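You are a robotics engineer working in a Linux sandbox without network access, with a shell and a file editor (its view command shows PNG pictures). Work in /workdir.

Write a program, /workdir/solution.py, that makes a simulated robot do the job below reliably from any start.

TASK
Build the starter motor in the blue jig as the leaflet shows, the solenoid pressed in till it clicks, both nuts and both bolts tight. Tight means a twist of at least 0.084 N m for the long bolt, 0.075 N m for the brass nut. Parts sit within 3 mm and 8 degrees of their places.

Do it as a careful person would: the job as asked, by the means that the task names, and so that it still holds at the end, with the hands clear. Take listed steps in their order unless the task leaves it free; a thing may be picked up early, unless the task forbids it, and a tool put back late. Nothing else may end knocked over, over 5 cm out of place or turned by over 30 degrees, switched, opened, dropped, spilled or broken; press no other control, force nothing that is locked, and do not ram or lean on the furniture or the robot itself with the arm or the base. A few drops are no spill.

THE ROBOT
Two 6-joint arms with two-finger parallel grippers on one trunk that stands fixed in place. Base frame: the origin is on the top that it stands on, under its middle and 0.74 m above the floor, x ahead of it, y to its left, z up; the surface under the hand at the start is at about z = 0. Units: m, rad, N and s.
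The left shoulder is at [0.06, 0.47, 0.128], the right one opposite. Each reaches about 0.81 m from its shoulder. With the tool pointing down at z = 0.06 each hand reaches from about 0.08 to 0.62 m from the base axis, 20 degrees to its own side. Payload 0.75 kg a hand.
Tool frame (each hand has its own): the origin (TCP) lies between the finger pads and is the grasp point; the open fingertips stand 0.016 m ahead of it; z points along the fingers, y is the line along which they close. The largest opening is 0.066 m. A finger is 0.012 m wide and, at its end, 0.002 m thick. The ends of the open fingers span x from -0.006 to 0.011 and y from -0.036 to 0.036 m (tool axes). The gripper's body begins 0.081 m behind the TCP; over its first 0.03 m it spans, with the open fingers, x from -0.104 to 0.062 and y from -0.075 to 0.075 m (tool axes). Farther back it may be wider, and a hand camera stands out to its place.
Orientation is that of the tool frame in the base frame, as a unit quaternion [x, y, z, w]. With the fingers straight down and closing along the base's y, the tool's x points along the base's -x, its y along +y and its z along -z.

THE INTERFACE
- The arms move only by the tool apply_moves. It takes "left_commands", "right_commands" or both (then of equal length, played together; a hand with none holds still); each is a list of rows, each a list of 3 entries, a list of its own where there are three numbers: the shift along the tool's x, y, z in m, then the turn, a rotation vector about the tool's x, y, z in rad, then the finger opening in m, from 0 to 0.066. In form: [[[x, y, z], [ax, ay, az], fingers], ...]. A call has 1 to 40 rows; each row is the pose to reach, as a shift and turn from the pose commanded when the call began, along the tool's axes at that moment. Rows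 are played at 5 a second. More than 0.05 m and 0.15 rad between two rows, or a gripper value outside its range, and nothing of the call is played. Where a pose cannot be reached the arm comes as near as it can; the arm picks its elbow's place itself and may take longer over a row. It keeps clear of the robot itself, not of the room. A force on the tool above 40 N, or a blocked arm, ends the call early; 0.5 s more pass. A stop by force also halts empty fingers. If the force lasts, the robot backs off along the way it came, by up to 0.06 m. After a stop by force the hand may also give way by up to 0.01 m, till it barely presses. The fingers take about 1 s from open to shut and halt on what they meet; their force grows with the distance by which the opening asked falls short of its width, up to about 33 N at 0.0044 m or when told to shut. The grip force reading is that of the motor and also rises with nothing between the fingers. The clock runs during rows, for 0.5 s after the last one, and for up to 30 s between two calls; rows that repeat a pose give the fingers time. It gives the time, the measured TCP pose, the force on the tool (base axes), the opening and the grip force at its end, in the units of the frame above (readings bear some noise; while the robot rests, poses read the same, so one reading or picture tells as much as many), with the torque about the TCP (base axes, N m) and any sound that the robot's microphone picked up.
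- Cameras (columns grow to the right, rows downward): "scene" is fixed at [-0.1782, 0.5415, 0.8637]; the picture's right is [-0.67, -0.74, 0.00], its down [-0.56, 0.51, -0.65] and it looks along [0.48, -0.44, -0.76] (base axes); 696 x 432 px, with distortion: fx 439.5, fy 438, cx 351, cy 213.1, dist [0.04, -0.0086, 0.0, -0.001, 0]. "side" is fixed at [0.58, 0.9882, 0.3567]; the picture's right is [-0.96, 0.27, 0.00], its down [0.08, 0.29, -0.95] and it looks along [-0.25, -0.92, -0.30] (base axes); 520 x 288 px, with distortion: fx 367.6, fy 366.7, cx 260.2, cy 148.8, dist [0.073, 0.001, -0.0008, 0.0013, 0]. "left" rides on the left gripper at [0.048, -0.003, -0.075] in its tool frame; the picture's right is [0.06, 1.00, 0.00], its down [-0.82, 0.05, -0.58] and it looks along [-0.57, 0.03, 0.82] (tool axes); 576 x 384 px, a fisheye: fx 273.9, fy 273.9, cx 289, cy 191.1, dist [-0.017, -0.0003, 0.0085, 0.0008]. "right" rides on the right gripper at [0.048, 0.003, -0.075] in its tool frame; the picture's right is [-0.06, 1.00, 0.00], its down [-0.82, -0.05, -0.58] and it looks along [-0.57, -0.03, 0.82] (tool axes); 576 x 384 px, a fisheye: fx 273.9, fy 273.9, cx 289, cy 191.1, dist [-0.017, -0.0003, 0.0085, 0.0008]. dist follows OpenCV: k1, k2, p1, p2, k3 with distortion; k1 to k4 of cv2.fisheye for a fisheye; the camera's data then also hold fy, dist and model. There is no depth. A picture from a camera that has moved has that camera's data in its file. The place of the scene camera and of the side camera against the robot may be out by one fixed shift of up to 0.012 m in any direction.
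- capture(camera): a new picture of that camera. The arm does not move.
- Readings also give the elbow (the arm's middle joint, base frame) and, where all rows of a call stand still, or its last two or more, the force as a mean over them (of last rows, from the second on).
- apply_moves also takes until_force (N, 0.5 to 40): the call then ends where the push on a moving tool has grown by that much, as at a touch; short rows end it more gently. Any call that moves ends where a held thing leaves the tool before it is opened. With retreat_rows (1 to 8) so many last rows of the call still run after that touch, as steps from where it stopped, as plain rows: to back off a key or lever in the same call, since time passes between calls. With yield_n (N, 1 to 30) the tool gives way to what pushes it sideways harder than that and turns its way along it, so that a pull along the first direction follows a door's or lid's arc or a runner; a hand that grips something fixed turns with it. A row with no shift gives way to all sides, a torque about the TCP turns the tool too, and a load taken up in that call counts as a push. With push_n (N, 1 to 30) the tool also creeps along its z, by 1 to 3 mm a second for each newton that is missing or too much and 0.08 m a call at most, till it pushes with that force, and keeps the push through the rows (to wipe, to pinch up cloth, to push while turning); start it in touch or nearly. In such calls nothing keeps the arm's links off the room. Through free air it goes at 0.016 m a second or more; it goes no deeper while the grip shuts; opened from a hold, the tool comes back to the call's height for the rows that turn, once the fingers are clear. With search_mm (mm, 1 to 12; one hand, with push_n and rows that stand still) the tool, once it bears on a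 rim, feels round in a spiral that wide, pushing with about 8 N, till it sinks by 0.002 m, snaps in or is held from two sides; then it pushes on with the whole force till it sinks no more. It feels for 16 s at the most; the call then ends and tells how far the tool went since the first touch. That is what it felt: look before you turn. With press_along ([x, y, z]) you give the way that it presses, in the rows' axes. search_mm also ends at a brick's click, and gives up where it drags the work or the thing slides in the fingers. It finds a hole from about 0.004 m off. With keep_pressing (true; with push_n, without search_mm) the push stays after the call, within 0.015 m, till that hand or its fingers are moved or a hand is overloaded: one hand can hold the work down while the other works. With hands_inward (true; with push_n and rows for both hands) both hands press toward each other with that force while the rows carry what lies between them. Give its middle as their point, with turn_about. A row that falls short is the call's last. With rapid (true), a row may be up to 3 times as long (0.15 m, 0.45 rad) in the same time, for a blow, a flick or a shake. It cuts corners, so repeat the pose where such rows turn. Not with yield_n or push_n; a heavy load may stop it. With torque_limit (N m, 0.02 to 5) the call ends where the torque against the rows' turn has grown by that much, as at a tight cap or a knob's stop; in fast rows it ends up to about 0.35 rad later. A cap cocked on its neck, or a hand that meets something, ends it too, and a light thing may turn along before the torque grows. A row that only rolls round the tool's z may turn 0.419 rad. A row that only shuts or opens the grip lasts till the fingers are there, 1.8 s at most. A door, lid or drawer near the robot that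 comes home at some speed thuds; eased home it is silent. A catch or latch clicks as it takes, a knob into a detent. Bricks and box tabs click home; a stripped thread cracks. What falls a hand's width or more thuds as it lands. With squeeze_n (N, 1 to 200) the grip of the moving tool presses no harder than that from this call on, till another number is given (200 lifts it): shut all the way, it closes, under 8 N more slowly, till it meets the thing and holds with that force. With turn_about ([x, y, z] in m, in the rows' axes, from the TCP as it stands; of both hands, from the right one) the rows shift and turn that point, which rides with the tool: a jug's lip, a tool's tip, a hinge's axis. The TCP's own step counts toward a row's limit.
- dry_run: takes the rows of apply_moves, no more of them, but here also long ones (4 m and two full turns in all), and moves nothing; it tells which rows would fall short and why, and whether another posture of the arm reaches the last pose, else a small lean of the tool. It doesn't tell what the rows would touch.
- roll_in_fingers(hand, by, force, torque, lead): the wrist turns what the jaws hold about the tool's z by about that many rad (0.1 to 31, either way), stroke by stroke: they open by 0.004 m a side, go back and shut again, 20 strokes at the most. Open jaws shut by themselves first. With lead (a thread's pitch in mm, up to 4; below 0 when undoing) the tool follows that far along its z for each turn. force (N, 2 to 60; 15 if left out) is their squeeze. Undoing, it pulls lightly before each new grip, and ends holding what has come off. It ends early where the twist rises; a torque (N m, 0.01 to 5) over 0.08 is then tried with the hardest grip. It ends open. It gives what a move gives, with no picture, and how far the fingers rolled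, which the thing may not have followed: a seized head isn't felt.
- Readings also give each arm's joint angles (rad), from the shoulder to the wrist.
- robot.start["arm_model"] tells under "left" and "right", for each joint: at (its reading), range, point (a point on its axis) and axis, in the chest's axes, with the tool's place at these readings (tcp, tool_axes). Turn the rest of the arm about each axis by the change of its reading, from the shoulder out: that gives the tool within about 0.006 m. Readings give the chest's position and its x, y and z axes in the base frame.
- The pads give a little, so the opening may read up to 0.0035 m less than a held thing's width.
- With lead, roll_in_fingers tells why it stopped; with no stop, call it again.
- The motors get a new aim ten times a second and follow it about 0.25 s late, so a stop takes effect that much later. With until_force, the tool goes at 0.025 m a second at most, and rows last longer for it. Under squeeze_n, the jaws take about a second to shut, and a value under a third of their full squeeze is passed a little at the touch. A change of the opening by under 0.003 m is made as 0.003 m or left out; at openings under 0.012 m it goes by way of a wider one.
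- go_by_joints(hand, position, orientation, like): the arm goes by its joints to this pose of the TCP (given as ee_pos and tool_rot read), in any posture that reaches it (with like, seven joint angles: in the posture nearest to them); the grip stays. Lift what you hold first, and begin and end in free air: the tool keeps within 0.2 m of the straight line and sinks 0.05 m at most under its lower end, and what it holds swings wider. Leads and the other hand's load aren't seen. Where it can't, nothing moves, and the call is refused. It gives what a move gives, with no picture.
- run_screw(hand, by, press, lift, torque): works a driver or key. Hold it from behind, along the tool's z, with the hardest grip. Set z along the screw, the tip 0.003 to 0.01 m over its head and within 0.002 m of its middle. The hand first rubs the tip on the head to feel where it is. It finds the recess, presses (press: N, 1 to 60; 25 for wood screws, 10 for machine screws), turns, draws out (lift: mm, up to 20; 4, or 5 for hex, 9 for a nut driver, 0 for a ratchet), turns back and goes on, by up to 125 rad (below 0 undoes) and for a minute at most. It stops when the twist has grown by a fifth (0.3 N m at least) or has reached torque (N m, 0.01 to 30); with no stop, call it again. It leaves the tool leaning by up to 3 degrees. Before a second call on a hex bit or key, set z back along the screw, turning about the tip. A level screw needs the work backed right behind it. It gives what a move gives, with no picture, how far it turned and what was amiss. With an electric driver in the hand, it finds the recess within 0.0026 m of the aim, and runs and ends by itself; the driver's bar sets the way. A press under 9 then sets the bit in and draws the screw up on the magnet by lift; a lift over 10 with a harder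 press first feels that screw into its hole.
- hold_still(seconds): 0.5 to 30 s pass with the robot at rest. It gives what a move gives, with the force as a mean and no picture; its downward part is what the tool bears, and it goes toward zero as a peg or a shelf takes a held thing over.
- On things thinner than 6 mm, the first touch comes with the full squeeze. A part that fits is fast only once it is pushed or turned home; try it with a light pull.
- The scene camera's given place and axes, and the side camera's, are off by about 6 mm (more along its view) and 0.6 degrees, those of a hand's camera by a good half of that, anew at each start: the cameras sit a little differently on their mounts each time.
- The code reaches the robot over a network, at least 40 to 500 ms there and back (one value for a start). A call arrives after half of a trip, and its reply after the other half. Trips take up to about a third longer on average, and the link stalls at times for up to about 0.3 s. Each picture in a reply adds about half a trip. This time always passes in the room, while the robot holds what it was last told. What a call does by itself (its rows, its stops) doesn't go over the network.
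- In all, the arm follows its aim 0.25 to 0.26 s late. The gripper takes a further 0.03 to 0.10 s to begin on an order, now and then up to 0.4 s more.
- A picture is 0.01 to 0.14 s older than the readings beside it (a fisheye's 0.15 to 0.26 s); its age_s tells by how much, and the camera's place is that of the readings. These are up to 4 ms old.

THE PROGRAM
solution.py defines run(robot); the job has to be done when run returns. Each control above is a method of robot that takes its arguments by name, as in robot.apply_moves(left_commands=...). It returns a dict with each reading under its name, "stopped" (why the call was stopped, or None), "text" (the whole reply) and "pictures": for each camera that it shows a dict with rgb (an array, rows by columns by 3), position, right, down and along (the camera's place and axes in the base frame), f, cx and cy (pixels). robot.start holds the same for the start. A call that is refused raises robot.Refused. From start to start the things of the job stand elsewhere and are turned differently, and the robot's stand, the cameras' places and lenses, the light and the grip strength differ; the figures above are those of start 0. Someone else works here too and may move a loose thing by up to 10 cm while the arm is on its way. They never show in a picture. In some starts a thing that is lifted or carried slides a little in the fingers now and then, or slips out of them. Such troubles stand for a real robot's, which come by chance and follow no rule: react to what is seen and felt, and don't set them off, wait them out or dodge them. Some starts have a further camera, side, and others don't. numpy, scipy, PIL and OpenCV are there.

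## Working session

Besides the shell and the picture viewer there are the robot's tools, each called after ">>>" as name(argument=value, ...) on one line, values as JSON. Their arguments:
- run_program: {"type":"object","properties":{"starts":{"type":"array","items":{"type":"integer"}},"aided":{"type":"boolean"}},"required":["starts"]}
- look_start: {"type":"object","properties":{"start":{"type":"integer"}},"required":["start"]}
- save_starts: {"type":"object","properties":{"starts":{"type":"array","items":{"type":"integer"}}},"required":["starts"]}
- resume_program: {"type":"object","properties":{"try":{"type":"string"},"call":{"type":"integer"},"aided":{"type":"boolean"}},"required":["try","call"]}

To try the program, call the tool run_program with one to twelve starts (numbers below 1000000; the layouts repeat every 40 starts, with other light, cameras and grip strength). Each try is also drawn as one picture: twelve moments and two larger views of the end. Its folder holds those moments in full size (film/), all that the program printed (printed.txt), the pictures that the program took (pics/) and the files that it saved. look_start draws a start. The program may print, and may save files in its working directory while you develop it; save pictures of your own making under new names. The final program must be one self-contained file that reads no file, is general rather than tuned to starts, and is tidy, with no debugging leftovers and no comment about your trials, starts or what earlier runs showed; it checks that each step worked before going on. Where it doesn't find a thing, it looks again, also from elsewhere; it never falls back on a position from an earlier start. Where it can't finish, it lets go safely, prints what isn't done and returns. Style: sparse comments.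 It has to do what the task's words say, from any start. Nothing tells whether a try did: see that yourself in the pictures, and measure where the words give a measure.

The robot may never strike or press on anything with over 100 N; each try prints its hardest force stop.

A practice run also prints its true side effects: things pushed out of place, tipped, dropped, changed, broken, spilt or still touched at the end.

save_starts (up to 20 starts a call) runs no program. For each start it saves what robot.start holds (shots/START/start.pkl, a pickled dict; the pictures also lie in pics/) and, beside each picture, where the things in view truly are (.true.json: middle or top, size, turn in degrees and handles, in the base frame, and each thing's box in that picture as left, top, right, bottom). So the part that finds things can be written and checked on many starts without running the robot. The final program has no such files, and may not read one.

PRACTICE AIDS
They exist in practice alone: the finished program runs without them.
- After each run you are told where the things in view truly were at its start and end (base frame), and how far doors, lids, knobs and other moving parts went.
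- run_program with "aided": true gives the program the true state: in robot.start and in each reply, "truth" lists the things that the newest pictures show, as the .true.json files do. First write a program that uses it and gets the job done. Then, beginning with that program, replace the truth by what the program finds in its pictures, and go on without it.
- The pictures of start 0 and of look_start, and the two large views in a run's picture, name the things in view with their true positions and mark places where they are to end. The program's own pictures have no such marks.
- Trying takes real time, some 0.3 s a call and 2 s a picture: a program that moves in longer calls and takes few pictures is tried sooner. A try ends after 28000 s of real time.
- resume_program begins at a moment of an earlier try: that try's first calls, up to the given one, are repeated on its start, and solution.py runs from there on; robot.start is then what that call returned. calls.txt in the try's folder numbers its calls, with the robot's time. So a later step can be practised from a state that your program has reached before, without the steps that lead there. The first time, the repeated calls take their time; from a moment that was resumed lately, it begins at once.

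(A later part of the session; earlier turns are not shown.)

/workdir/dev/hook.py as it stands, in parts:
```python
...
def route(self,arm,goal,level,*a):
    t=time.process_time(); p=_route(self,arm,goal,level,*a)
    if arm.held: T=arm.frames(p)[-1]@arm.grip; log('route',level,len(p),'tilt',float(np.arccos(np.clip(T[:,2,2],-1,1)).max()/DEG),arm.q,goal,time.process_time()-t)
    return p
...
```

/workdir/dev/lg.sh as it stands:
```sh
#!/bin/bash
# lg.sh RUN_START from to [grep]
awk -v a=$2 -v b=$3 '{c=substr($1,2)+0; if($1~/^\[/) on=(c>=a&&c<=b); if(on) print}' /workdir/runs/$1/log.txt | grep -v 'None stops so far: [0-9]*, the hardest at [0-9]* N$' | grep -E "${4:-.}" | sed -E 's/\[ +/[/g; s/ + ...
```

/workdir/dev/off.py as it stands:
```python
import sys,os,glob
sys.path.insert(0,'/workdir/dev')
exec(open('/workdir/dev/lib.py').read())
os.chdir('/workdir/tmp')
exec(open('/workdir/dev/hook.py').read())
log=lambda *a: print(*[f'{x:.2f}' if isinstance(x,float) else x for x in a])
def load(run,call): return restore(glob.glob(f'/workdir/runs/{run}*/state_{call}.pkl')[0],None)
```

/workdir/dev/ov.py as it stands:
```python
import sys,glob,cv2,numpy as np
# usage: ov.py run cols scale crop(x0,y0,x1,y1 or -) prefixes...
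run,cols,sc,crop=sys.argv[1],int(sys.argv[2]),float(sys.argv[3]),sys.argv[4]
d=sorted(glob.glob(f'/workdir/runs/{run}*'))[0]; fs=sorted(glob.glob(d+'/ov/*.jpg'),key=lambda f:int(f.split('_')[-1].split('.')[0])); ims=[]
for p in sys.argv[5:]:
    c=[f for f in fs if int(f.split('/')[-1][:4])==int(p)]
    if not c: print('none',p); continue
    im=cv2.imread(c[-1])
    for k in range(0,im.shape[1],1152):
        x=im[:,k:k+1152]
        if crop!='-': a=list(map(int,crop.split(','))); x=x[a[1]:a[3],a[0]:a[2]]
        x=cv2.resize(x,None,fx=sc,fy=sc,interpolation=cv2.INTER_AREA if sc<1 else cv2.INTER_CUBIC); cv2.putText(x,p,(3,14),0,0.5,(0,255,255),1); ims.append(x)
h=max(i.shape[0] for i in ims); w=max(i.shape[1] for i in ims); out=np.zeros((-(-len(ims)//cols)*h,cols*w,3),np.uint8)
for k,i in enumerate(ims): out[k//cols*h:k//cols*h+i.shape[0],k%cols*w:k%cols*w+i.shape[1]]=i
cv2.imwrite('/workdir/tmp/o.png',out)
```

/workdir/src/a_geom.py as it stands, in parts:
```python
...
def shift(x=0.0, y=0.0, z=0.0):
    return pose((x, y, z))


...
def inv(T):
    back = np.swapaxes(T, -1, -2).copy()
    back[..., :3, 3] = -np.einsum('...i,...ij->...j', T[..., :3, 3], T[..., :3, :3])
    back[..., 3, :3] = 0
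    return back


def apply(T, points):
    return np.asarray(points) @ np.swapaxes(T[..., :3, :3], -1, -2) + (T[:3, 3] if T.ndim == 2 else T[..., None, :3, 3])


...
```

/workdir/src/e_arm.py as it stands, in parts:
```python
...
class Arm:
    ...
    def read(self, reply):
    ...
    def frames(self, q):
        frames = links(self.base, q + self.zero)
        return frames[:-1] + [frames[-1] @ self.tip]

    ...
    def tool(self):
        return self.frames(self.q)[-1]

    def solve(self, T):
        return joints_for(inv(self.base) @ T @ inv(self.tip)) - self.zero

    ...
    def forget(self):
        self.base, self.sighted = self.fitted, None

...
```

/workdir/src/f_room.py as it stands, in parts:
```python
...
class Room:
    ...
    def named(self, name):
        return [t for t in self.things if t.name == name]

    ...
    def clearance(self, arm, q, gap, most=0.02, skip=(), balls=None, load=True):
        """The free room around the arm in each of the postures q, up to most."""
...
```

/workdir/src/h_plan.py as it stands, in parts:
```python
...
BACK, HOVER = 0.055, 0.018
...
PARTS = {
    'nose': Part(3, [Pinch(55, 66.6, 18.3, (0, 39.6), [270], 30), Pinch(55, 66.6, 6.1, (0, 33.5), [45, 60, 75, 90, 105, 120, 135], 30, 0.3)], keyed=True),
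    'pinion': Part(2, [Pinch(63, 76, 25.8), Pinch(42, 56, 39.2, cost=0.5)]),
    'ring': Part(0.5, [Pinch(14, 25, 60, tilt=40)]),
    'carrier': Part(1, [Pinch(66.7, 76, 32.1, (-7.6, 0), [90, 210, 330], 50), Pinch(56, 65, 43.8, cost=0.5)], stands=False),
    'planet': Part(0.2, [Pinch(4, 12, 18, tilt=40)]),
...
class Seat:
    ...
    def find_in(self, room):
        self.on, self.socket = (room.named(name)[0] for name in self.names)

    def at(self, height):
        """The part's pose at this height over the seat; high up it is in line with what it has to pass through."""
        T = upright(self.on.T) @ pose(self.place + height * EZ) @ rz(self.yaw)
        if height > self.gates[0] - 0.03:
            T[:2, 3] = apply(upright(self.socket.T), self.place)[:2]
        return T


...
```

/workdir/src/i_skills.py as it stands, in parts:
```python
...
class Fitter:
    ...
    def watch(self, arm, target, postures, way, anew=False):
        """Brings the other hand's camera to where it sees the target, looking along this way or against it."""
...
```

```bash
cd /workdir; ls runs/052_start40/film; python3 dev/ov.py 052_start40 2 0.6 - 393 420; python3 -c "
import cv2,numpy as np,glob
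a=cv2.imread('/workdir/tmp/o.png'); f=sorted(glob.glob('/workdir/runs/052_start40/film/*'))[0]; b=cv2.imread(f); b=cv2.resize(b,None,fx=a.shape[1]/b.shape[1],fy=a.shape[1]/b.shape[1]); cv2.imwrite('/workdir/tmp/o.png',np.vstack([a,b]))"
```

```text
00_0s.png
01_73s.png
02_161s.png
03_469s.png
04_802s.png
05_1094s.png
06_1498s.png
07_2045s.png
08_2650s.png
09_3257s.png
10_3803s.png
11_4283s.png
```

View /workdir/tmp/o.png

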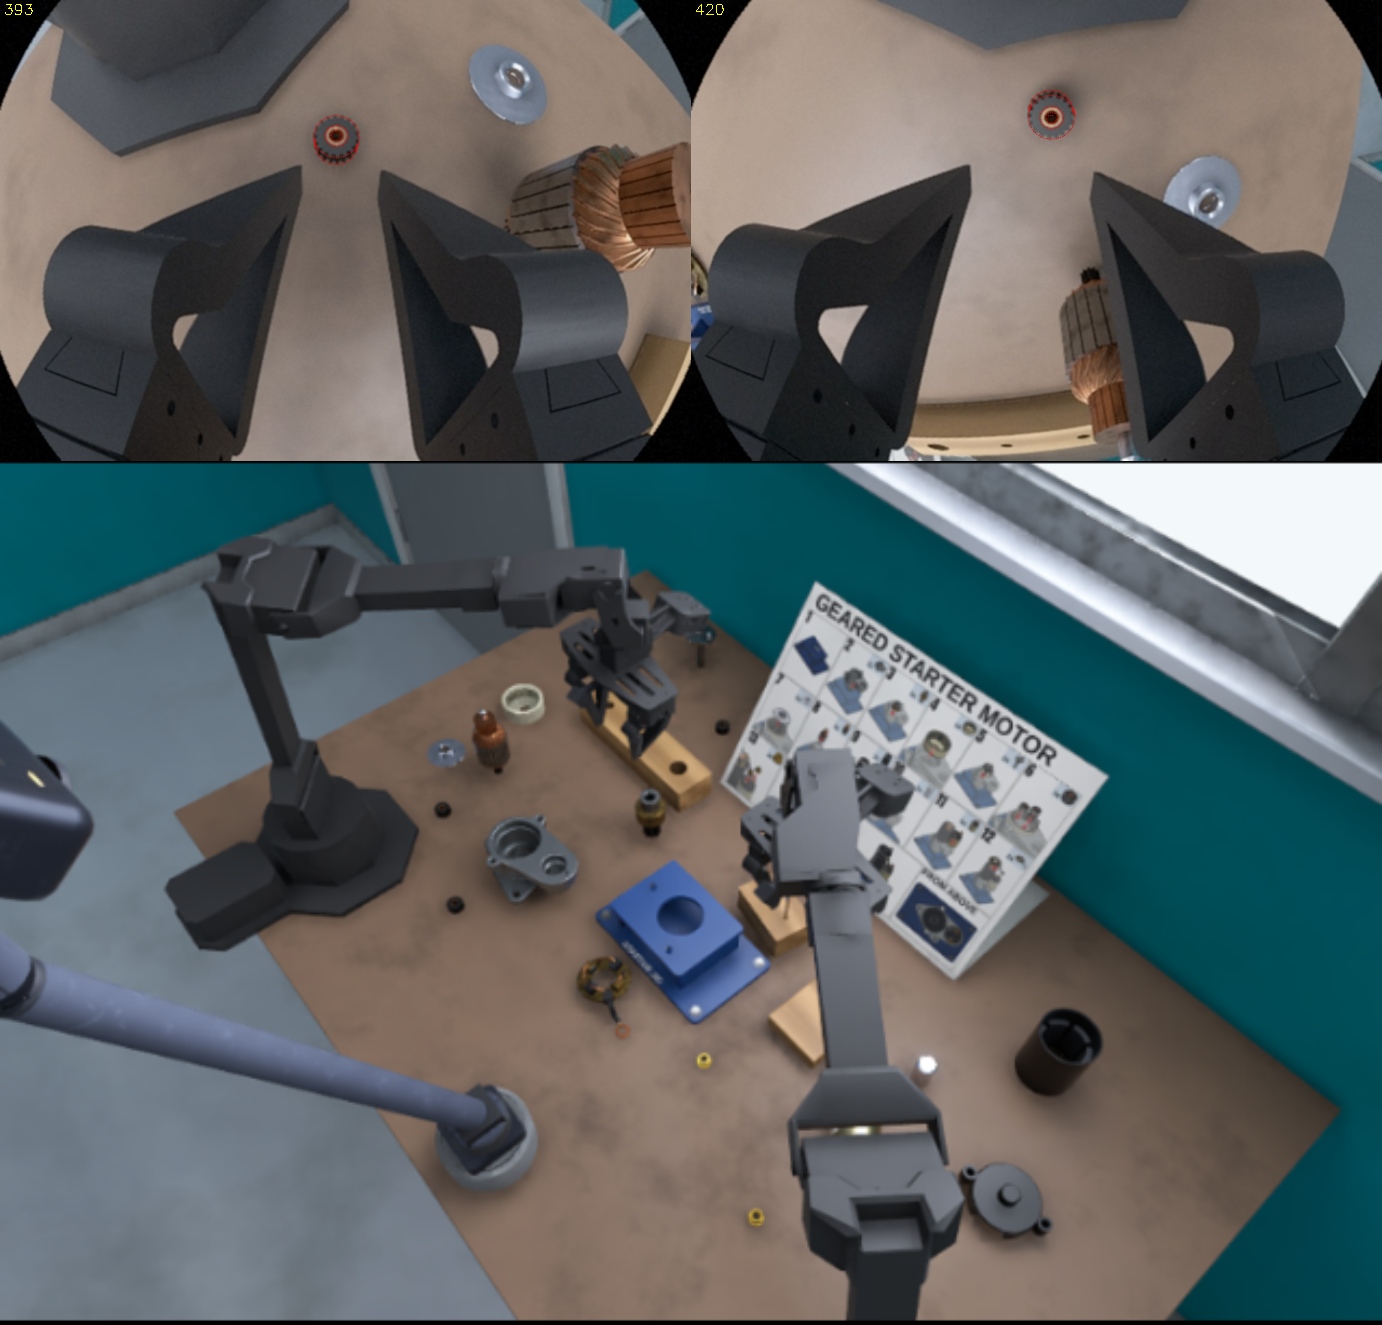

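```bash
cd /workdir; W=190 dev/lg.sh 052_start47 575 640 | grep -v study | head -60
```

```text
[575 870s] lower 22.57 [-0.3 0.5 0.4] [0.9 0.6 1.9] 21.00
[576 872s] lower 11.46 [-0. 0.5 0.1] [0.5 1.3 1. ] 21.00
[577 873s] lower 0.00 [0.1 0.1 0.1] [1.7 2.1 5.4] 21.00
[578 874s] pressed [0.3 0.7 -0.1] [0.1 -0.4 13.5] 21.00
[578 874s] down [-0.1 0.8 -0.1 0.4 0.2 -0.1]
[583 878s] inspect plunger [0.7 -0. 0.2 -0.1 -0.2 -0.5] 0.66 0
[583 878s] TRUTH [('nose casting', [0.323, -0.044, 0.079], -90.0, 0), ('solenoid plunger', [0.325, -0.093, 0.106], 103.0, 0)]
[583 878s] CHECKPOINT place solenoid rss 431 583 real 984 wait 766 cpu 107
[589 893s] turn solenoid [74 73 43 42 40 39 42 41 45 45 46 49 50 46 47 45 47 42 43 31 37 37 44 75]
[589 893s] examine solenoid 2 [-0.1 1.2 0. 0.1 0.3 -1.1] 0.57 91.65
[589 893s] plan right [np.int64(0), np.int64(31)] True -1.40 -1.30 [0. 20.]
[592 904s] locate solenoid [-0.4 -0.1 0. ] [0.3 -0. -0. ] tool [0.1 0.1 0.3 -0. -0.1 -0. ] 0.69
[594 906s] locate solenoid [0.1 -0. 0. ] [0. -0. 0.] tool [0.1 -0.1 0. 0. 0. -0. ] 0.69
[595 908s] at grasp [0. 0.6 0.2 -0.3 -0.3 0.1] [0.6 1.9 1.5]
[598 912s] gap 52.80 53.00 25.80 [-0. 0.1 2.9 -0.1 -0.2 0.1]
[600 914s] held solenoid [17.6 -1. -0.4 -0.9 -21.5 -0.4] 0.23 0.61 [20.5 0.1 6.9 0.2 -30.5 0.4]
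[600 914s] insert -0.26 [0. 6.]
[601 918s] route False 48 tilt 122.75 [1. 0.3 1.9 -0.3 1.4 2.7] [0.6 0.2 2.3 2. 1.2 0.6] 1.72
[605 926s] held solenoid [10.7 -1.6 -5. -1.8 -15.9 0.3] 0.19 0.64 [16.5 0. 4.5 0. -28.2 0. ]
[605 926s] over solenoid [-0.1 -0.1 0. -0.1 0.1 -0. ] 0.63 0.61 [('est-true', array([-1. , -0.4, 1. ]), 26, 26.2)]
[605 926s] gate [16.7 5.8 20.5] [-1.4 -26.2 -1.2]
[609 930s] held solenoid [0.2 0.1 -0.2 0.1 -0.2 0.1] 0.66 0.66 
[609 930s] over solenoid [-0. 0.1 -0.1 0. -0.1 -0.3] 0.65 0.65 [('est-true', array([-0.9, 0.3, 1.2]), 0, 0.2)]
[609 930s] gate [0.9 0.4 -1.2] [0. -0.2 -0.6]
[613 934s] held solenoid [0.1 0. -0. 0.1 -0.1 0.2] 0.66 0.66 
[613 934s] over solenoid [0. -0. 0. -0. -0. 0.2] 0.66 0.56 [('est-true', array([-0.7, -0.2, -0. ]), 1, 0.5)]
[613 934s] gate [-0.2 0.7 0.5] [0.1 0.4 0.2]
[618 940s] lower 12.58 [0.1 0.3 2.9] [-2.5 -1.3 -1. ] 52.80
[619 942s] lower 7.71 [0.4 0.5 2.2] [-4. -1.7 -0.6] 52.80
[620 943s] lower 0.00 [0.7 -0.8 7.3] [-4. -6.2 7.9] 52.80
[620 943s] caught 7.31 [0. 0.]
[623 944s] held solenoid [0.2 0.1 -0. 0.1 -0.4 0.1] 0.64 0.64 
[623 944s] over solenoid [0.1 0. 0. 0.1 -0.3 0.7] 0.64 0.62 [('est-true', array([-1.3, 0.1, 0.6]), 0, 0.5)]
[623 944s] gate [0.3 -0.9 -1.2] [-0.1 -0.5 1. ]
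[627 950s] lower 5.89 [0.4 0.1 1.6] [-3.4 -2.7 -0.8] 52.80
[628 951s] lower 0.00 [1.1 -1.2 8.2] [-6.6 -7.7 9.8] 52.80
[628 951s] caught 8.21 [0. 0.]
[632 956s] lower 5.58 [0.6 0.3 3.3] [-2.7 -2. -1.3] 52.80
[633 957s] lower 0.00 [1.2 -0.8 8.7] [-4.9 -6.7 8.3] 52.80
[633 957s] caught 8.65 [-0.9 -0.1]
[637 962s] lower 5.97 [0.6 0.2 3. ] [-2.6 -2.6 -1.4] 52.80
[638 963s] lower 0.00 [0.9 -1. 8.2] [-3.6 -8. 8. ] 52.80
[638 963s] caught 8.21 [0.6 -0.7]
```

```bash
cd /workdir; W=210 dev/lg.sh 052_start42 615 700 | grep -v study | head -60
```

```text
[615 784s] lower 24.33 [-0.3 -0.2 -1.2] [2.3 2. 1.6] 21.10
[616 785s] lower 11.57 [1. 0.7 0.1] [-0.2 0.3 1.7] 21.10
[617 787s] lower 0.00 [0.3 0.5 6.8] [2.3 5. 0.3] 21.10
[618 788s] pressed [-0. 0.7 -0.6] [-0.4 0.5 11.1] 21.10
[618 788s] down [-0.2 0.7 -0.6 0.2 0. -0. ]
[623 792s] inspect plunger [-0.5 -1. 0.6 -1.5 0.4 -0.4] 0.65 0
[623 792s] TRUTH [('nose casting', [0.324, 0.055, 0.079], -90.0, 0), ('solenoid plunger', [0.325, 0.006, 0.106], 25.0, 0)]
[623 792s] CHECKPOINT place solenoid rss 434 623 real 902 wait 705 cpu 95
[627 797s] turn solenoid [76 75 52 53 55 58 52 43 37 47 54 59 47 54 53 49 58 54 49 45 39 50 53 75]
[627 797s] examine solenoid 2 [-0.3 -0.1 -0.8 0. 0.1 -0.1] 0.60 91.34
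[627 797s] plan right [np.int64(1), np.int64(33)] True -2.25 -1.90 [0. 20.]
[630 803s] locate solenoid [-0.1 -0.5 -0. ] [0.1 0.2 0.1] tool [0. -0.2 -0.2 -0. 0.1 -0. ] 0.61
[632 804s] locate solenoid [-0. -0.1 -0.2] [-0.2 -0. -0.2] tool [-0. -0.2 -0.3 0. -0. -0. ] 0.61
[636 808s] at grasp [-0.4 -0.9 1. -0. -0.1 0.1] [3.4 1.2 -2.1]
[639 812s] gap 52.30 53.00 31.30 [-0.2 -0.3 0.5 -0.1 -0.1 0. ]
[641 813s] held solenoid [0.5 0.2 -0.1 0.1 0.5 -0.5] 0.60 0.60 
[641 813s] insert -0.35 [0. 6.]
[642 816s] route False 40 tilt 143.23 [0.4 0.7 1. 0.2 1.3 -2.5] [0.7 0.4 1.8 1.8 1.2 0.9] 0.46
[643 818s] reply apply_moves stopped in row 6 (right hand): the force on the tool passed its limit at 40 N (the readings are from after the stop); the commanded pose is now the measured one stops so far: 1, the
[643 818s] TROUBLE in insert the right arm was stopped on its way
[644 820s] insert -0.26 [0. 6.]
[645 821s] route False 38 tilt 138.27 [0.4 0.7 1. 0.4 1.3 -2.1] [0.7 0.4 1.8 1.8 1.2 0.9] 0.67
[646 823s] reply apply_moves stopped in row 5 (right hand): the force on the tool passed its limit at 40 N (the readings are from after the stop); the commanded pose is now the measured one stops so far: 2, the
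[646 823s] TROUBLE in insert the right arm was stopped on its way
[647 825s] rest -2.39 [245.8 -140.3 26.4 21.6 -88.2 23.5] -0.76 9
[649 834s] route False 38 tilt 120.69 [0.4 0.7 0.9 0.6 1.4 -1.8] [1.2 0.2 1.9 -0.3 1.2 0.8] 0.26
[650 836s] reply apply_moves stopped in row 4 (right hand): the force on the tool passed its limit at 40 N (the readings are from after the stop); the commanded pose is now the measured one stops so far: 3, the
[650 836s] TROUBLE the right arm was stopped on its way
[651 837s] rest -2.37 [249.6 -149.7 26.4 22.7 -87.1 0. ] -0.75 9
[652 844s] route False 43 tilt 123.17 [0.4 0.7 0.9 0.6 1.5 -1.5] [1.1 0.1 2. -0. 1. 0.8] 0.22
[653 845s] reply apply_moves stopped in row 3 (right hand): the force on the tool passed its limit at 40 N (the readings are from after the stop); the commanded pose is now the measured one stops so far: 4, the
[653 845s] TROUBLE the right arm was stopped on its way
[654 847s] rest -2.30 [246.8 -142.1 26.4 39.4 -80.9 0. ] -0.75 7
[655 854s] route False 47 tilt 120.43 [0.5 0.7 0.8 0.5 1.6 -1.2] [1. 0.1 2.1 0.2 0.9 0.4] 0.20
[658 858s] held solenoid [0.1 -0.1 0. -0.1 -0. -0.4] 0.58 0.58 
[662 863s] lower 6.26 [0.8 0.3 0.9] [0.3 0.6 -2.5] 52.30
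[663 864s] lower 0.00 [0.6 0.5 1.3] [0.3 -0.3 1.3] 52.30
[664 866s] pressed [0.9 1.1 1.3] [-2.1 -4.6 10.7] 52.30
[668 870s] locate solenoid [1.4 -2.8 0.1] [0.7 -0.1 -0.2] tool [0.1 3. 1.4 -0. 0.1 0. ] 0.56
[668 870s] plan right [np.int64(3), np.int64(28)] True -0.85 -0.70 [0. 20.]
[671 876s] locate solenoid [0.1 -2.7 0. ] [1. 0.5 0.3] tool [0. 1. 0.4 0.1 -0. -0.3] 0.41
[675 879s] locate solenoid [0.1 -0.1 -0.3] [-0.6 0.5 1. ] tool [-1. -0.2 -0.5 0. -0.1 0.1] 0.38
[678 883s] at grasp [0.2 0.3 0.3 0.1 0.1 0. ] [0.7 -3.8 1.9]
[681 886s] gap 52.80 53.00 31.90 [-0.8 -0.1 1. 0.3 -0.1 0.4]
[683 888s] held solenoid [4.8 1.6 1. 0.6 -3.9 -3.7] 0.25 0.36 [3.3 -2.5 1. -2.2 -2.3 -9.8]
[683 888s] insert -inf [0. 0.]
[683 888s] insert -inf [0. 0.]
[683 888s] rest -1.70 [480. -290. -0. -0. -0. -90.] -0.20 1
[683 888s] route False 56 tilt 92.52 [1.6 0.1 2.5 -1.6 1. 2.2] [0.2 0.7 1.1 0.4 1.7 0.8] 0.14
[686 898s] held solenoid [-2. 2. -0.7 1.4 1.6 -1.4] 0.60 0.60 
[691 905s] lower 6.91 [-1.1 2.8 0.7] [0.9 0.6 -3.1] 52.80
[692 906s] lower 0.00 [-0.5 3.7 1. ] [-0.3 0.2 -3.5] 52.80
[693 907s] pressed [-0.9 3.4 0.2] [-1.8 -2.1 5.9] 52.80
[697 911s] locate solenoid [0.4 0.4 -0. ] [0.3 0.6 -1.7] tool [0.1 -0.6 -0. 0. -0.2 -0.1] 0.68
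[697 911s] plan right [np.int64(0), np.int64(9)] True -0.20 -0.20 [0. 20.]
[700 916s] locate solenoid [0.2 0.1 0.1] [-0.8 -0.1 0.1] tool [-0.1 -0.1 1. 0. 0.3 0. ] 0.61
```

```bash
cd /workdir; cat > tmp/a3.py <<'E'
exec(open('/workdir/dev/off.py').read())
job=load('052_start42',623); room=job.room
print([(t.name,(t.middle*1000).round()) for t in room.things if not t.seated],room.wall,room.floor)
a=room.arms[1]
for q in ([0.4,0.7,1.,0.2,1.3,-2.5],[0.4,0.7,1.,0.4,1.3,-2.1],[0.4,0.7,0.9,0.6,1.4,-1.8],[0.4,0.7,0.9,0.6,1.5,-1.5],[0.5,0.7,0.8,0.5,1.6,-1.2]):
    T=a.frames(np.array(q))[-1]; print(T[:3,3]*1000,T[:3,2].round(2)*100,apply(T,(-0.104,0,-0.12))*1000,room.clearance(a,np.array(q),0.053,0.1)*1000)
E
python3 tmp/a3.py; grep -h "plan\|held solenoid\|gap 5[23]" runs/052_start*/log.txt | grep -A2 -E "plan.*\((1[7-9]|2[0-9]|3[0-3])\)\]" | grep -B2 "held solenoid" | sed -E 's/np.int64//g; s/ +/ /g' | cut -c1-120; ls runs/052_start42/film; tail -30 runs/052_start42/printed.txt | cut -c1-200
```

```text
[('jig', array([299.,  69.,  31.])), ('leaflet', array([595.,  62., 128.])), ('rack', array([458., 343.,  21.])), ('pad', array([ 341., -122.,   12.])), ('stand', array([441., -61.,  21.])), ('solenoid', array([ 566., -233.,   27.])), ('brushes', array([162., -69.,  12.])), ('nut', array([ 470., -396.,    7.])), ('nut', array([437.,  16.,   5.])), ('cover', array([ 224., -275.,   19.])), ('bolt', array([437., -81.,  72.])), ('bolt', array([444., -37.,  71.]))] [ 1.  -0.   0.   0.7] 0.0
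[ 543.6 -216.1   89.8] [  5.  25. -97.] [ 437.8 -217.4  208.3] [13.1]
[ 530.9 -182.2  101.3] [ -1.  42. -91.] [ 454.5 -170.4  240. ] [16.6]
[ 518.3 -148.5  150.8] [ -8.  58. -81.] [ 474.9 -149.   303.5] [38.6]
[ 499.  -154.7  149.7] [-18.  55. -81.] [ 495.5 -140.1  307.7] [44.4]
[ 469.8 -126.3  169. ] [-21.  45. -87.] [483.6 -89.6 322.9] [38.9]
[669 1055s] plan right [(13), (20)] True -1.24 -1.10 [ 0. 20.]
[683 1077s] gap 52.40 53.00 30.50 [ 0.1 -0.1 -0.3 0.2 -0.3 0.1]
[685 1079s] held solenoid [ 0.1 0.1 -0.2 0.1 -0.1 1. ] 0.69 0.69 
--
[627 797s] plan right [(1), (33)] True -2.25 -1.90 [ 0. 20.]
[639 812s] gap 52.30 53.00 31.30 [-0.2 -0.3 0.5 -0.1 -0.1 0. ]
[641 813s] held solenoid [ 0.5 0.2 -0.1 0.1 0.5 -0.5] 0.60 0.60 
--
[668 870s] plan right [(3), (28)] True -0.85 -0.70 [ 0. 20.]
[681 886s] gap 52.80 53.00 31.90 [-0.8 -0.1 1. 0.3 -0.1 0.4]
[683 888s] held solenoid [ 4.8 1.6 1. 0.6 -3.9 -3.7] 0.25 0.36 [ 3.3 -2.5 1. -2.2 -2.3 -9.8]
--
[639 914s] plan right [(23), (31)] True -1.58 -1.30 [ 0. 20.]
[649 928s] gap 52.40 53.00 31.60 [-0.7 0.8 1.2 -0.1 -0.3 -0. ]
[651 930s] held solenoid [-0.8 -0. 1. 0. 0.6 1. ] 0.58 0.58 
--
[589 893s] plan right [(0), (31)] True -1.40 -1.30 [ 0. 20.]
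[598 912s] gap 52.80 53.00 25.80 [-0. 0.1 2.9 -0.1 -0.2 0.1]
[600 914s] held solenoid [ 17.6 -1. -0.4 -0.9 -21.5 -0.4] 0.23 0.61 [ 20.5 0.1 6.9 0.2 -30.5 0.4]
--
[782 1148s] plan right [(1), (28)] True -0.76 -0.70 [ 0. 20.]
[791 1165s] gap 52.40 53.00 31.20 [ 1.2 -0.1 1.1 0.2 -0.1 -0.3]
[793 1166s] held solenoid [ 1.1 0.1 -0.1 -0.1 0.4 -2. ] 0.50 0.51 
00_0s.png
01_28s.png
02_66s.png
03_117s.png
04_198s.png
05_283s.png
06_394s.png
07_545s.png
08_713s.png
09_879s.png
10_1029s.png
11_1209s.png
FAILED place brushes at 823 the brushes couldn't be put in its place: no free way for the left arm
stopped no free way for the left arm 1140 11
```

```bash
cd /workdir; python3 dev/ov.py 052_start42 2 0.6 - 630 641 658 683
```

```text
(no output)
```

View /workdir/tmp/o.png

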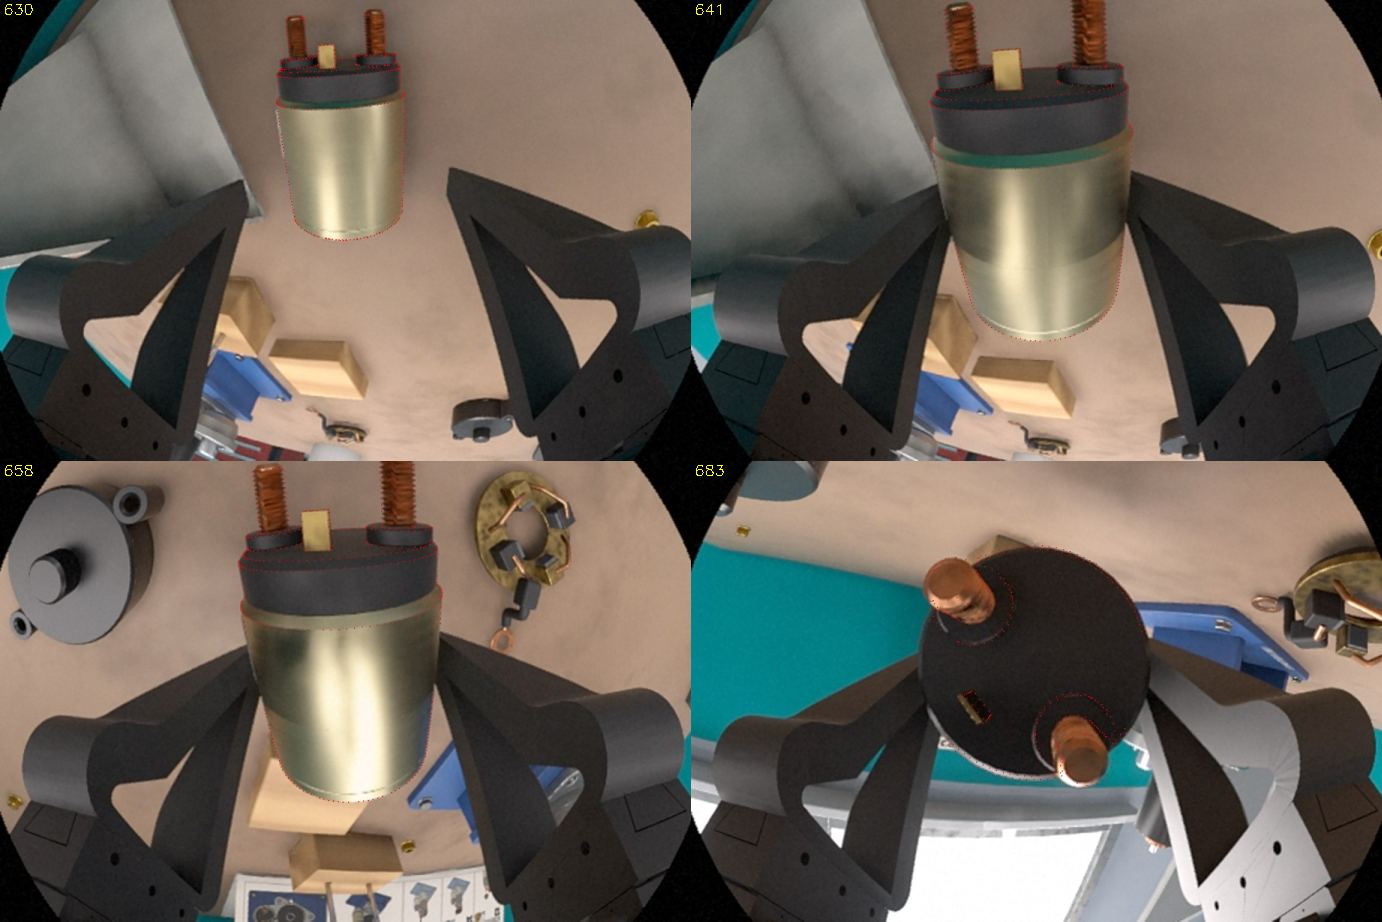

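```bash
cd /workdir; grep -E "passed its limit|blocked" runs/052_start*/log.txt | sed -E 's/runs.052_start//; s/.log.txt//; s/ +/ /g' | cut -c1-130; W=200 dev/lg.sh 052_start42 745 830 | uniq | grep -v study | head -40;  W=200 dev/lg.sh 052_start42 420 440 | uniq | head -20
```

```text
40:[991 1551s] reply apply_moves stopped in row 6 (left hand): the arm was blocked (hand on something outside); the commanded pose
40:[1046 1635s] reply apply_moves stopped in row 6 (left hand): the arm was blocked (hand on something outside); the commanded pos
40:[1060 1658s] reply apply_moves stopped in row 6 (left hand): the arm was blocked (hand on something outside); the commanded pos
40:[1091 1708s] reply apply_moves stopped in row 13 (left hand): the arm was blocked (hand on something outside); the commanded po
42:[643 818s] reply apply_moves stopped in row 6 (right hand): the force on the tool passed its limit at 40 N (the readings are fr
42:[646 823s] reply apply_moves stopped in row 5 (right hand): the force on the tool passed its limit at 40 N (the readings are fr
42:[650 836s] reply apply_moves stopped in row 4 (right hand): the force on the tool passed its limit at 40 N (the readings are fr
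42:[653 845s] reply apply_moves stopped in row 3 (right hand): the force on the tool passed its limit at 40 N (the readings are fr
45:[711 1014s] reply apply_moves stopped in row 5 (right hand): the force on the tool passed its limit at 40 N (the readings are f
45:[2149 3045s] reply apply_moves stopped in row 17 (right hand): the force on the tool passed its limit at 40 N (the readings are
45:[2152 3049s] reply apply_moves stopped in row 12 (right hand): the force on the tool passed its limit at 40 N (the readings are
51:[452 655s] reply apply_moves stopped in row 5 (left hand): the force on the tool passed its limit at 40 N (the readings are fro
51:[791 1108s] reply apply_moves stopped in row 1 (left hand): the force on the tool passed its limit at 52 N (the readings are fr
51:[861 1226s] reply apply_moves stopped in row 5 (right hand): the force on the tool passed its limit at 40 N (the readings are f
51:[877 1247s] reply go_by_joints stopped (right hand): the force on the tool passed its limit at 42 N (the readings are from afte
51:[1390 1901s] reply apply_moves stopped in row 4 (left hand): the force on the tool passed its limit at 40 N (the readings are f
[749 972s] poise -0.47 [0.7 -1.9 -1.6 -0.3 0.3 -0.1]
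[756 986s] poise -0.53 [-0.8 0.5 -2.6 -0.1 0.2 -0. ]
[758 992s] reply apply_moves None heard: snap | stops so far: 4, the hardest at 40 N
[760 996s] TRUTH [('nose casting', [0.324, 0.055, 0.079], -90.0, 0), ('new solenoid', [0.326, 0.005, 0.153], -90.0, 0)]
[760 996s] CHECKPOINT place brushes rss 434 760 real 1218 wait 988 cpu 125
[766 1011s] examine brushes 2 [-0.1 -2.4 0. 1.3 -1.5 -0. ] 0.59 7.48
[766 1011s] plan left [np.int64(21), np.int64(4)] True -1.20 -0.20 [0. 20.]
[768 1017s] TROUBLE no free way for the left arm
[768 1017s] plan left [np.int64(3), np.int64(5)] True -1.63 -0.00 [0. 20.]
[771 1029s] locate brushes [0. 0.7 0.1] [-0.8 -0.1 0.1] tool [0.2 0. 0.8 -0.2 -0.2 0. ] 0.57
[773 1030s] locate brushes [0. 0.1 -0.1] [0.1 -0.1 -0.1] tool [0.3 -0.2 -0.5 0. 0. 0. ] 0.53
[777 1036s] at grasp [-0.2 -0.2 -1.9 0.1 0.3 0. ] [-0.2 4.8 0.4]
[780 1039s] gap 55.20 55.60 31.40 [0.1 -0.4 -0.6 -0.1 0.1 0.2]
[782 1040s] held brushes [-0.2 -0.1 -0.2 0. -0.4 -0.1] 0.53 0.53 
[782 1040s] insert -0.54 [0. 6.]
[784 1044s] TROUBLE in insert no free way for the left arm
[785 1048s] insert -0.54 [0. 6.]
[786 1050s] TROUBLE in insert no free way for the left arm
[787 1054s] rest -1.89 [139.4 -106. 7.9 -4.5 -6.6 -89.9] -1.00 12
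[788 1060s] route True 21 tilt 7.17 [-1.5 0.9 0.6 0.1 1.7 -2.4] [-1.4 0.9 0.8 0. 1.4 -0.6] 0.03
[791 1065s] held brushes [0. -0. 0.3 -0.1 0.2 0.1] 0.54 0.54 
[795 1070s] lower 5.55 [-0.4 -0.6 0.5] [1.7 -11.9 -1.1] 55.20
[796 1071s] lower 0.00 [-0.6 -0.6 2.6] [-2.4 6.8 4.7] 55.20
[797 1072s] pressed [-0.6 -1.1 2.5] [-0.7 2.3 8.5] 55.20
[801 1075s] locate brushes [0.3 0.2 0.2] [-0.3 0.6 -0.1] tool [0.3 -0.1 2.1 -0.2 -0. 0. ] 0.59
[801 1075s] plan left [np.int64(3), np.int64(4)] True -1.00 -0.20 [0. 20.]
[804 1078s] locate brushes [-0. 0.1 0.2] [-0.2 -0. -0.2] tool [0.5 0.2 1.8 -0.1 0.1 0. ] 0.58
[808 1082s] locate brushes [-0.1 -0.5 0.2] [0.1 -0.1 0.1] tool [0.3 0.4 0.3 -0. 0. -0. ] 0.56
[811 1086s] at grasp [0.4 0.1 0.7 0. -0.1 -0.3] [-0.2 -2.5 2.3]
[814 1088s] gap 55.20 55.60 31.50 [0. 0.1 0.5 0.3 -0.1 -0.1]
[816 1090s] held brushes [0.2 0.3 0.7 -0.8 0.5 -0.2] 0.54 0.54 
[816 1090s] insert -0.30 [0. 6.]
[817 1093s] TROUBLE in insert no free way for the left arm
[818 1099s] insert -0.30 [0. 6.]
[819 1101s] TROUBLE in insert no free way for the left arm
[820 1106s] rest -1.86 [586.2 381.4 7.9 -0.6 -7.2 -30. ] -1.04 12
[820 1106s] TROUBLE no free way for the left arm
[821 1118s] rest -1.86 [586.2 381.4 7.9 -0.6 -7.2 -30. ] -1.04 12
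[821 1118s] TROUBLE no free way for the left arm
[822 1128s] rest -1.86 [586.2 381.4 7.9 -0.6 -7.2 -30. ] -1.04 12
[420 553s] held planet [0.3 2.1 -1.1 -0.3 -0.1 0.1] 0.50 0.51 
[420 553s] study r[-0.2 -0.3 0.1] 0.45 l[-0.1 -0.1 0.1] 0.54 motor [0. 0.2] [0.1 0.1 0.3]
[420 553s] over planet [-0. -0.1 -0.1 -0.4 -0. 0.2] 0.45 0.52 [('est-true', array([1.2, 1. , 0.7]), 3, 0.4)]
[420 553s] gate [-0.5 0.3 1.5] [-0.2 0.4 0.2]
[425 558s] lower 7.07 [0.2 0.3 -1.6] [8.6 11.5 1.4] 17.00
[426 559s] lower 0.00 [0.1 0.6 3.1] [5. 6. 0.7] 17.00
[426 559s] down [0.4 0.5 12.1 0.2 -0.2 0.1]
[431 564s] study l[-0. -0.4 0. ] 0.53 r[-0.3 0.7 0.1] 0.58 motor [0.1 0. ]
[431 564s] inspect planet [0. -0.2 -0.2 -1.8 0.8 0.3] 0.59 0
[431 564s] TRUTH [('planet carrier', [0.325, 0.07, 0.08], 32.0, 0), ('planet gear', [0.317, 0.083, 0.113], -159.0, 0), ('planet gear', [0.341, 0.07, 0.113], 31.0, 0), ('planet gear', [0.318, 0.056, 0.
[431 564s] CHECKPOINT place bearing rss 434 431 real 599 wait 427 cpu 74
[431 564s] plan left [np.int64(18), np.int64(4)] True -0.75 -0.00 [0. 20.]
[432 568s] TROUBLE no free way for the left arm
[432 568s] plan left [np.int64(22), np.int64(4)] True -0.85 -0.00 [0. 20.]
[436 582s] locate bearing [0.7 0.7 0.1] [-0.3 -0.3 -1. ] tool [0.2 -0.4 1. 0. 0.2 -0. ] 0.72
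[440 585s] locate bearing [-0.2 0.1 0. ] [-0.1 -0.3 -0. ] tool [-0.3 0. 0.1 0. 0. -0. ] 0.71
```

```bash
cd /workdir; cat > tmp/a3.py <<'E'
exec(open('/workdir/dev/off.py').read())
np.set_printoptions(precision=2)
job=load('052_start42',431); room=job.room; seat=job.todo[0][1]; seat.find_in(room)
th=room.named('bearing')[0]; a=room.arms[0]; a.forget(); room.arms[1].forget()
print(th.middle*1000, a.q, room.arms[1].q)
g=a.solve(th.T@PARTS['bearing'].tools[18,4]@shift(z=-BACK)); print(g, room.clearance(a,np.array([a.q,g]),0.041,0.02)*1000)
for i in range(4):
    t=time.process_time()
    try: p=room.route(a,g,False); print(len(p),time.process_time()-t)
    except Trouble as e: print(e,time.process_time()-t)
job=load('052_start42',760); room=job.room; seat=job.todo[0][1]; seat.find_in(room)
th=room.named('brushes')[0]; a=room.arms[0]; b=room.arms[1]; a.forget(); b.forget()
print(th.middle*1000,a.q,b.q)
k=(3,5); tool=PARTS['brushes'].tools[k]
a.q=a.solve(shift(z=0.03)@th.T@tool); a.held=th; a.grip=inv(tool); a.gap=0.055
g=a.solve(seat.at(seat.gates[0]+HOVER)@tool); print(a.q,g)
print(room.clearance(a,np.array([a.q,g]),0.055,0.02,balls=np.zeros((0,4)))*1000)
import types
b.set_fingers=lambda *a,**k:None
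def fake(arm,goal,speed=0): p=room.route(arm,goal,False); arm.q=goal
room.travel=fake
postures=[a.solve(seat.at(z)@inv(a.grip)) for z in (0,seat.gates[0])]
job.fitter.watch(a,seat.at(0.032)[:3,3],[a.q,*postures],a.frames(postures[0])[-1][:3,1])
print('watcher',b.q,b.tool[:3,3]*1000,room.clearance(a,np.array([a.q,g]),0.055,0.02)*1000)
for i in range(4):
    t=time.process_time()
    try: p=room.route(a,g,True); print(len(p),time.process_time()-t)
    except Trouble as e: print(e,time.process_time()-t)
print(room.clearance(a,np.linspace(a.q,g,20),0.055,0.02)*1000)
E
python3 tmp/a3.py
```

```text
[135.23   3.9    5.25] [-0.36  0.67  1.39 -1.28  1.89 -0.92] [ 0.88  0.72  0.79  0.65  1.43 -1.24]
[-1.38  0.5   1.37  0.    1.24  0.25] [20. 20.]
no free way for the left arm 2.1133826620000002
no free way for the left arm 2.115731974
no free way for the left arm 2.156262838
no free way for the left arm 1.9573597619999994
[161.76 -69.14  12.02] [-0.53  0.33  1.79 -0.88  1.16  0.49] [ 0.99  0.37  1.18  0.19  1.23 -0.61]
[-1.43  0.83  0.84  0.11  1.47 -2.4 ] [-0.99  0.53  0.64  0.    1.94 -0.16]
[20. 20.]
watcher [ 1.17 -0.01  1.36 -0.08  1.19  0.08] [231.55 -50.36 326.84] [12.68 20.  ]
no free way for the left arm 2.455978074000001
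no free way for the left arm 2.1090864309999997
no free way for the left arm 2.192827823
no free way for the left arm 2.4210534909999986
[ 12.68  -4.16 -19.79 -31.59 -42.88 -48.83 -62.49 -71.29 -70.54 -60.85 -46.97 -38.3  -34.19 -29.48 -30.   -24.24 -13.47   0.01  11.18  20.  ]
```

```bash
cd /workdir; W=175 dev/lg.sh 052_start40 835 1000 | grep -vE "study|centre" | uniq | head -70
```

```text
[838 1310s] held nut [0.1 0.1 -0.2 -0.3 -0. -0.2] 0.78 0.78 
[838 1310s] over nut [0.3 0.3 -0.5 -0.5 -0.9 0.1] 0.77 0.58 []
[838 1310s] gate [1.1 -1. 6.4] [-0.4 -1.1 -1.1]
[845 1318s] held nut [0.2 0.3 -0.2 0.1 0.5 -1. ] 0.73 0.74 
[845 1318s] over nut [-0.1 -0.1 0.2 0.4 0.5 -0.2] 0.74 0.57 []
[845 1318s] gate [0.7 -1. -4.1] [-0. 0.5 0. ]
[850 1326s] lower 6.89 [-0.2 -0.4 -1.6] [6.2 10.6 3.7] 12.10
[851 1328s] lower 0.00 [-0.2 -0.2 -0. ] [5.9 10.7 3.3] 12.10
[852 1329s] pressed [0. -0.8 -0.4] [0.3 0.6 -3.5] 12.10
[852 1329s] down [0.3 -0.8 -0.4 0.7 -0.2 0.1]
[857 1333s] inspect nut [0.1 -0.7 0.3 0.9 -3.7 -0.3] 0.62 0
[857 1333s] TRUTH [('new solenoid', [0.325, 0.006, 0.153], -90.0, 0)]
[857 1333s] CHECKPOINT tighten nut rss 426 857 real 1698 wait 1450 cpu 141
[857 1333s] driver 0 7.50 -0.06
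[863 1350s] look 7.16 [-0.1 -0.6 7.1 -0. -0. -1.2] 0.64 0.54 []
[872 1366s] stroke -154.49 145.51 300.12 False 12.80 [-0.6 0.8 0.6] 0.57
[875 1368s] look 6.06 [0.1 -0.3 7. -0. 0.2 178.4] 0.69 0.39 []
[881 1383s] stroke -154.51 145.49 299.60 False 12.50 [-1.5 3.3 0.1] -1.46
[884 1385s] look 5.92 [0.1 -0. 6.4 -0.1 0.2 177.9] 0.64 0.39 []
[885 1390s] reply apply_moves None heard: pop
[889 1398s] stroke -153.56 146.44 299.43 False 12.80 [-5.3 8.4 -1.4] -1.02
[892 1400s] look 5.34 [0. -0.1 4.5 0. -0.1 -179.6] 0.63 0.56 []
[898 1415s] stroke -155.61 144.39 299.60 False 12.80 [2.9 -3.9 1.2] -1.87
[901 1417s] look 3.47 [0.5 -0.2 3.5 -0. -0.1 -175.4] 0.63 0.49 []
[906 1427s] stroke -160.37 -60.37 0.00 False 16.50 [-2. 2.1 0.3] -6.17
[909 1428s] look 3.51 [0.2 -0.1 3.5 0. 0. 178.4] 0.52 0.47 []
[915 1438s] stroke -153.97 -58.97 94.88 False 13.00 [6. -8.9 5.7] -1.95
[922 1448s] stroke -119.37 -59.37 59.93 False 13.00 [-2.3 3.8 -0.1] -1.10
[928 1458s] stroke -119.91 -59.91 59.53 False 13.00 [2.1 -3.8 0.5] -1.51
[935 1468s] stroke -120.47 -65.47 54.20 False 12.80 [1.9 -2.8 1.6] 1.62
[939 1475s] stroke -125.97 -65.97 59.36 False 12.50 [2. -3.6 2.7] 2.40
[942 1476s] look 2.34 [0.3 -0.5 1.7 -0. -0. 25.7] 0.65 0.56 []
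[948 1486s] stroke -1.41 38.59 40.16 False 12.50 [2.3 -5.2 1.6] 0.91
[953 1493s] stroke -22.50 42.50 64.92 False 12.80 [0.7 0.8 0.3] -1.22
[960 1503s] stroke -138.27 -113.27 25.44 False 12.50 [2.6 -7.2 4.1] 3.19
[966 1513s] stroke 6.41 31.41 0.00 False 7.50 [-3.6 6.1 0.5] 6.80
[969 1514s] look 1.24 [-0.2 -0. 1.3 -0.1 -0. 70.3] 0.72 0.56 []
[975 1526s] stroke -165.65 -115.65 49.68 False 12.80 [5.5 -10.4 10.4] 2.13
[982 1535s] stroke 3.63 28.63 25.10 False 12.50 [-2.7 3.4 1.1] 1.27
[989 1547s] stroke -152.08 -112.08 39.82 False 13.00 [-5.3 9.7 0.9] -0.02
[991 1551s] reply apply_moves stopped in row 6 (left hand): the arm was blocked (hand on something outside); the commanded pose is now the measured one stops so far: 1 | stopp
[992 1553s] reply apply_moves None stops so far: 1
[993 1555s] reply apply_moves None stops so far: 1
[994 1557s] reply apply_moves None stops so far: 1
[995 1558s] reply apply_moves None stops so far: 1
[995 1558s] stroke 7.33 32.33 0.00 False 0.00 [2.4 -5.3 3.5] 2.36
[996 1560s] reply apply_moves None stops so far: 1
[998 1560s] look 0.89 [0.1 -0.1 1.2 0. 0. 81.4] 0.00 0.55 []
[999 1564s] reply apply_moves None stops so far: 1
[1000 1566s] reply apply_moves None stops so far: 1
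```

```bash
cd /workdir; grep -c roll_in_fingers runs/*/calls.txt | grep -v ":0"; grep -l roll_in_fingers dev/*.py tmp/*.py 2>/dev/null; for d in $(grep -c roll_in_fingers runs/*/calls.txt | grep -v ":0" | cut -d/ -f2); do echo == $d; grep -h -i -E "roll" runs/$d/log.txt runs/$d/printed.txt 2>/dev/null | sed -E 's/ +/ /g' | cut -c1-330 | head -8; done
```

```text
runs/036_start10/calls.txt:3
runs/037_start10/calls.txt:3
== 036_start10
[778 1023s] reply roll_in_fingers None fingers rolled: 1.501 | strokes: 2
[778 1023s] -0.06, 0.0] | right_finger_gap: 0.0215 | right_grip_force: 0.2 | right_joint angles: [0.955, 0.37, 0.0, 1.117, -0.024, 1.607, 1.915] | right_elbow: [0.1551, -0.336, 0.3858] | chest position: [0.0001, 0.0, 0.1279] | chest axes: [[1.0, 0.0, 0.0], [0.0, 1.0, 0.0], [0.0, 0.0, 1.0]] | fingers rolled: 1.501 | strokes: 2 [-
[781 1047s] reply roll_in_fingers None fingers rolled: 3.002 | strokes: 3
[781 1047s] 0.03, -0.02] | right_finger_gap: 0.0213 | right_grip_force: 0.2 | right_joint angles: [0.951, 0.374, 0.0, 1.115, -0.026, 1.607, 1.751] | right_elbow: [0.156, -0.336, 0.3859] | chest position: [0.0001, 0.0, 0.1279] | chest axes: [[1.0, 0.0, 0.0], [0.0, 1.0, 0.0], [0.0, 0.0, 1.0]] | fingers rolled: 3.002 | strokes: 3 [
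[784 1108s] reply roll_in_fingers None fingers rolled: 6.004 | strokes: 6
[784 1108s] 0.02, 0.02] | right_finger_gap: 0.0413 | right_grip_force: 0.0 | right_joint angles: [0.956, 0.38, 0.0, 1.117, -0.033, 1.609, 2.478] | right_elbow: [0.1561, -0.3341, 0.3849] | chest position: [0.0001, 0.0, 0.1279] | chest axes: [[1.0, 0.0, 0.0], [0.0, 1.0, 0.0], [0.0, 0.0, 1.0]] | fingers rolled: 6.004 | strokes: 6 [
== 037_start10
```

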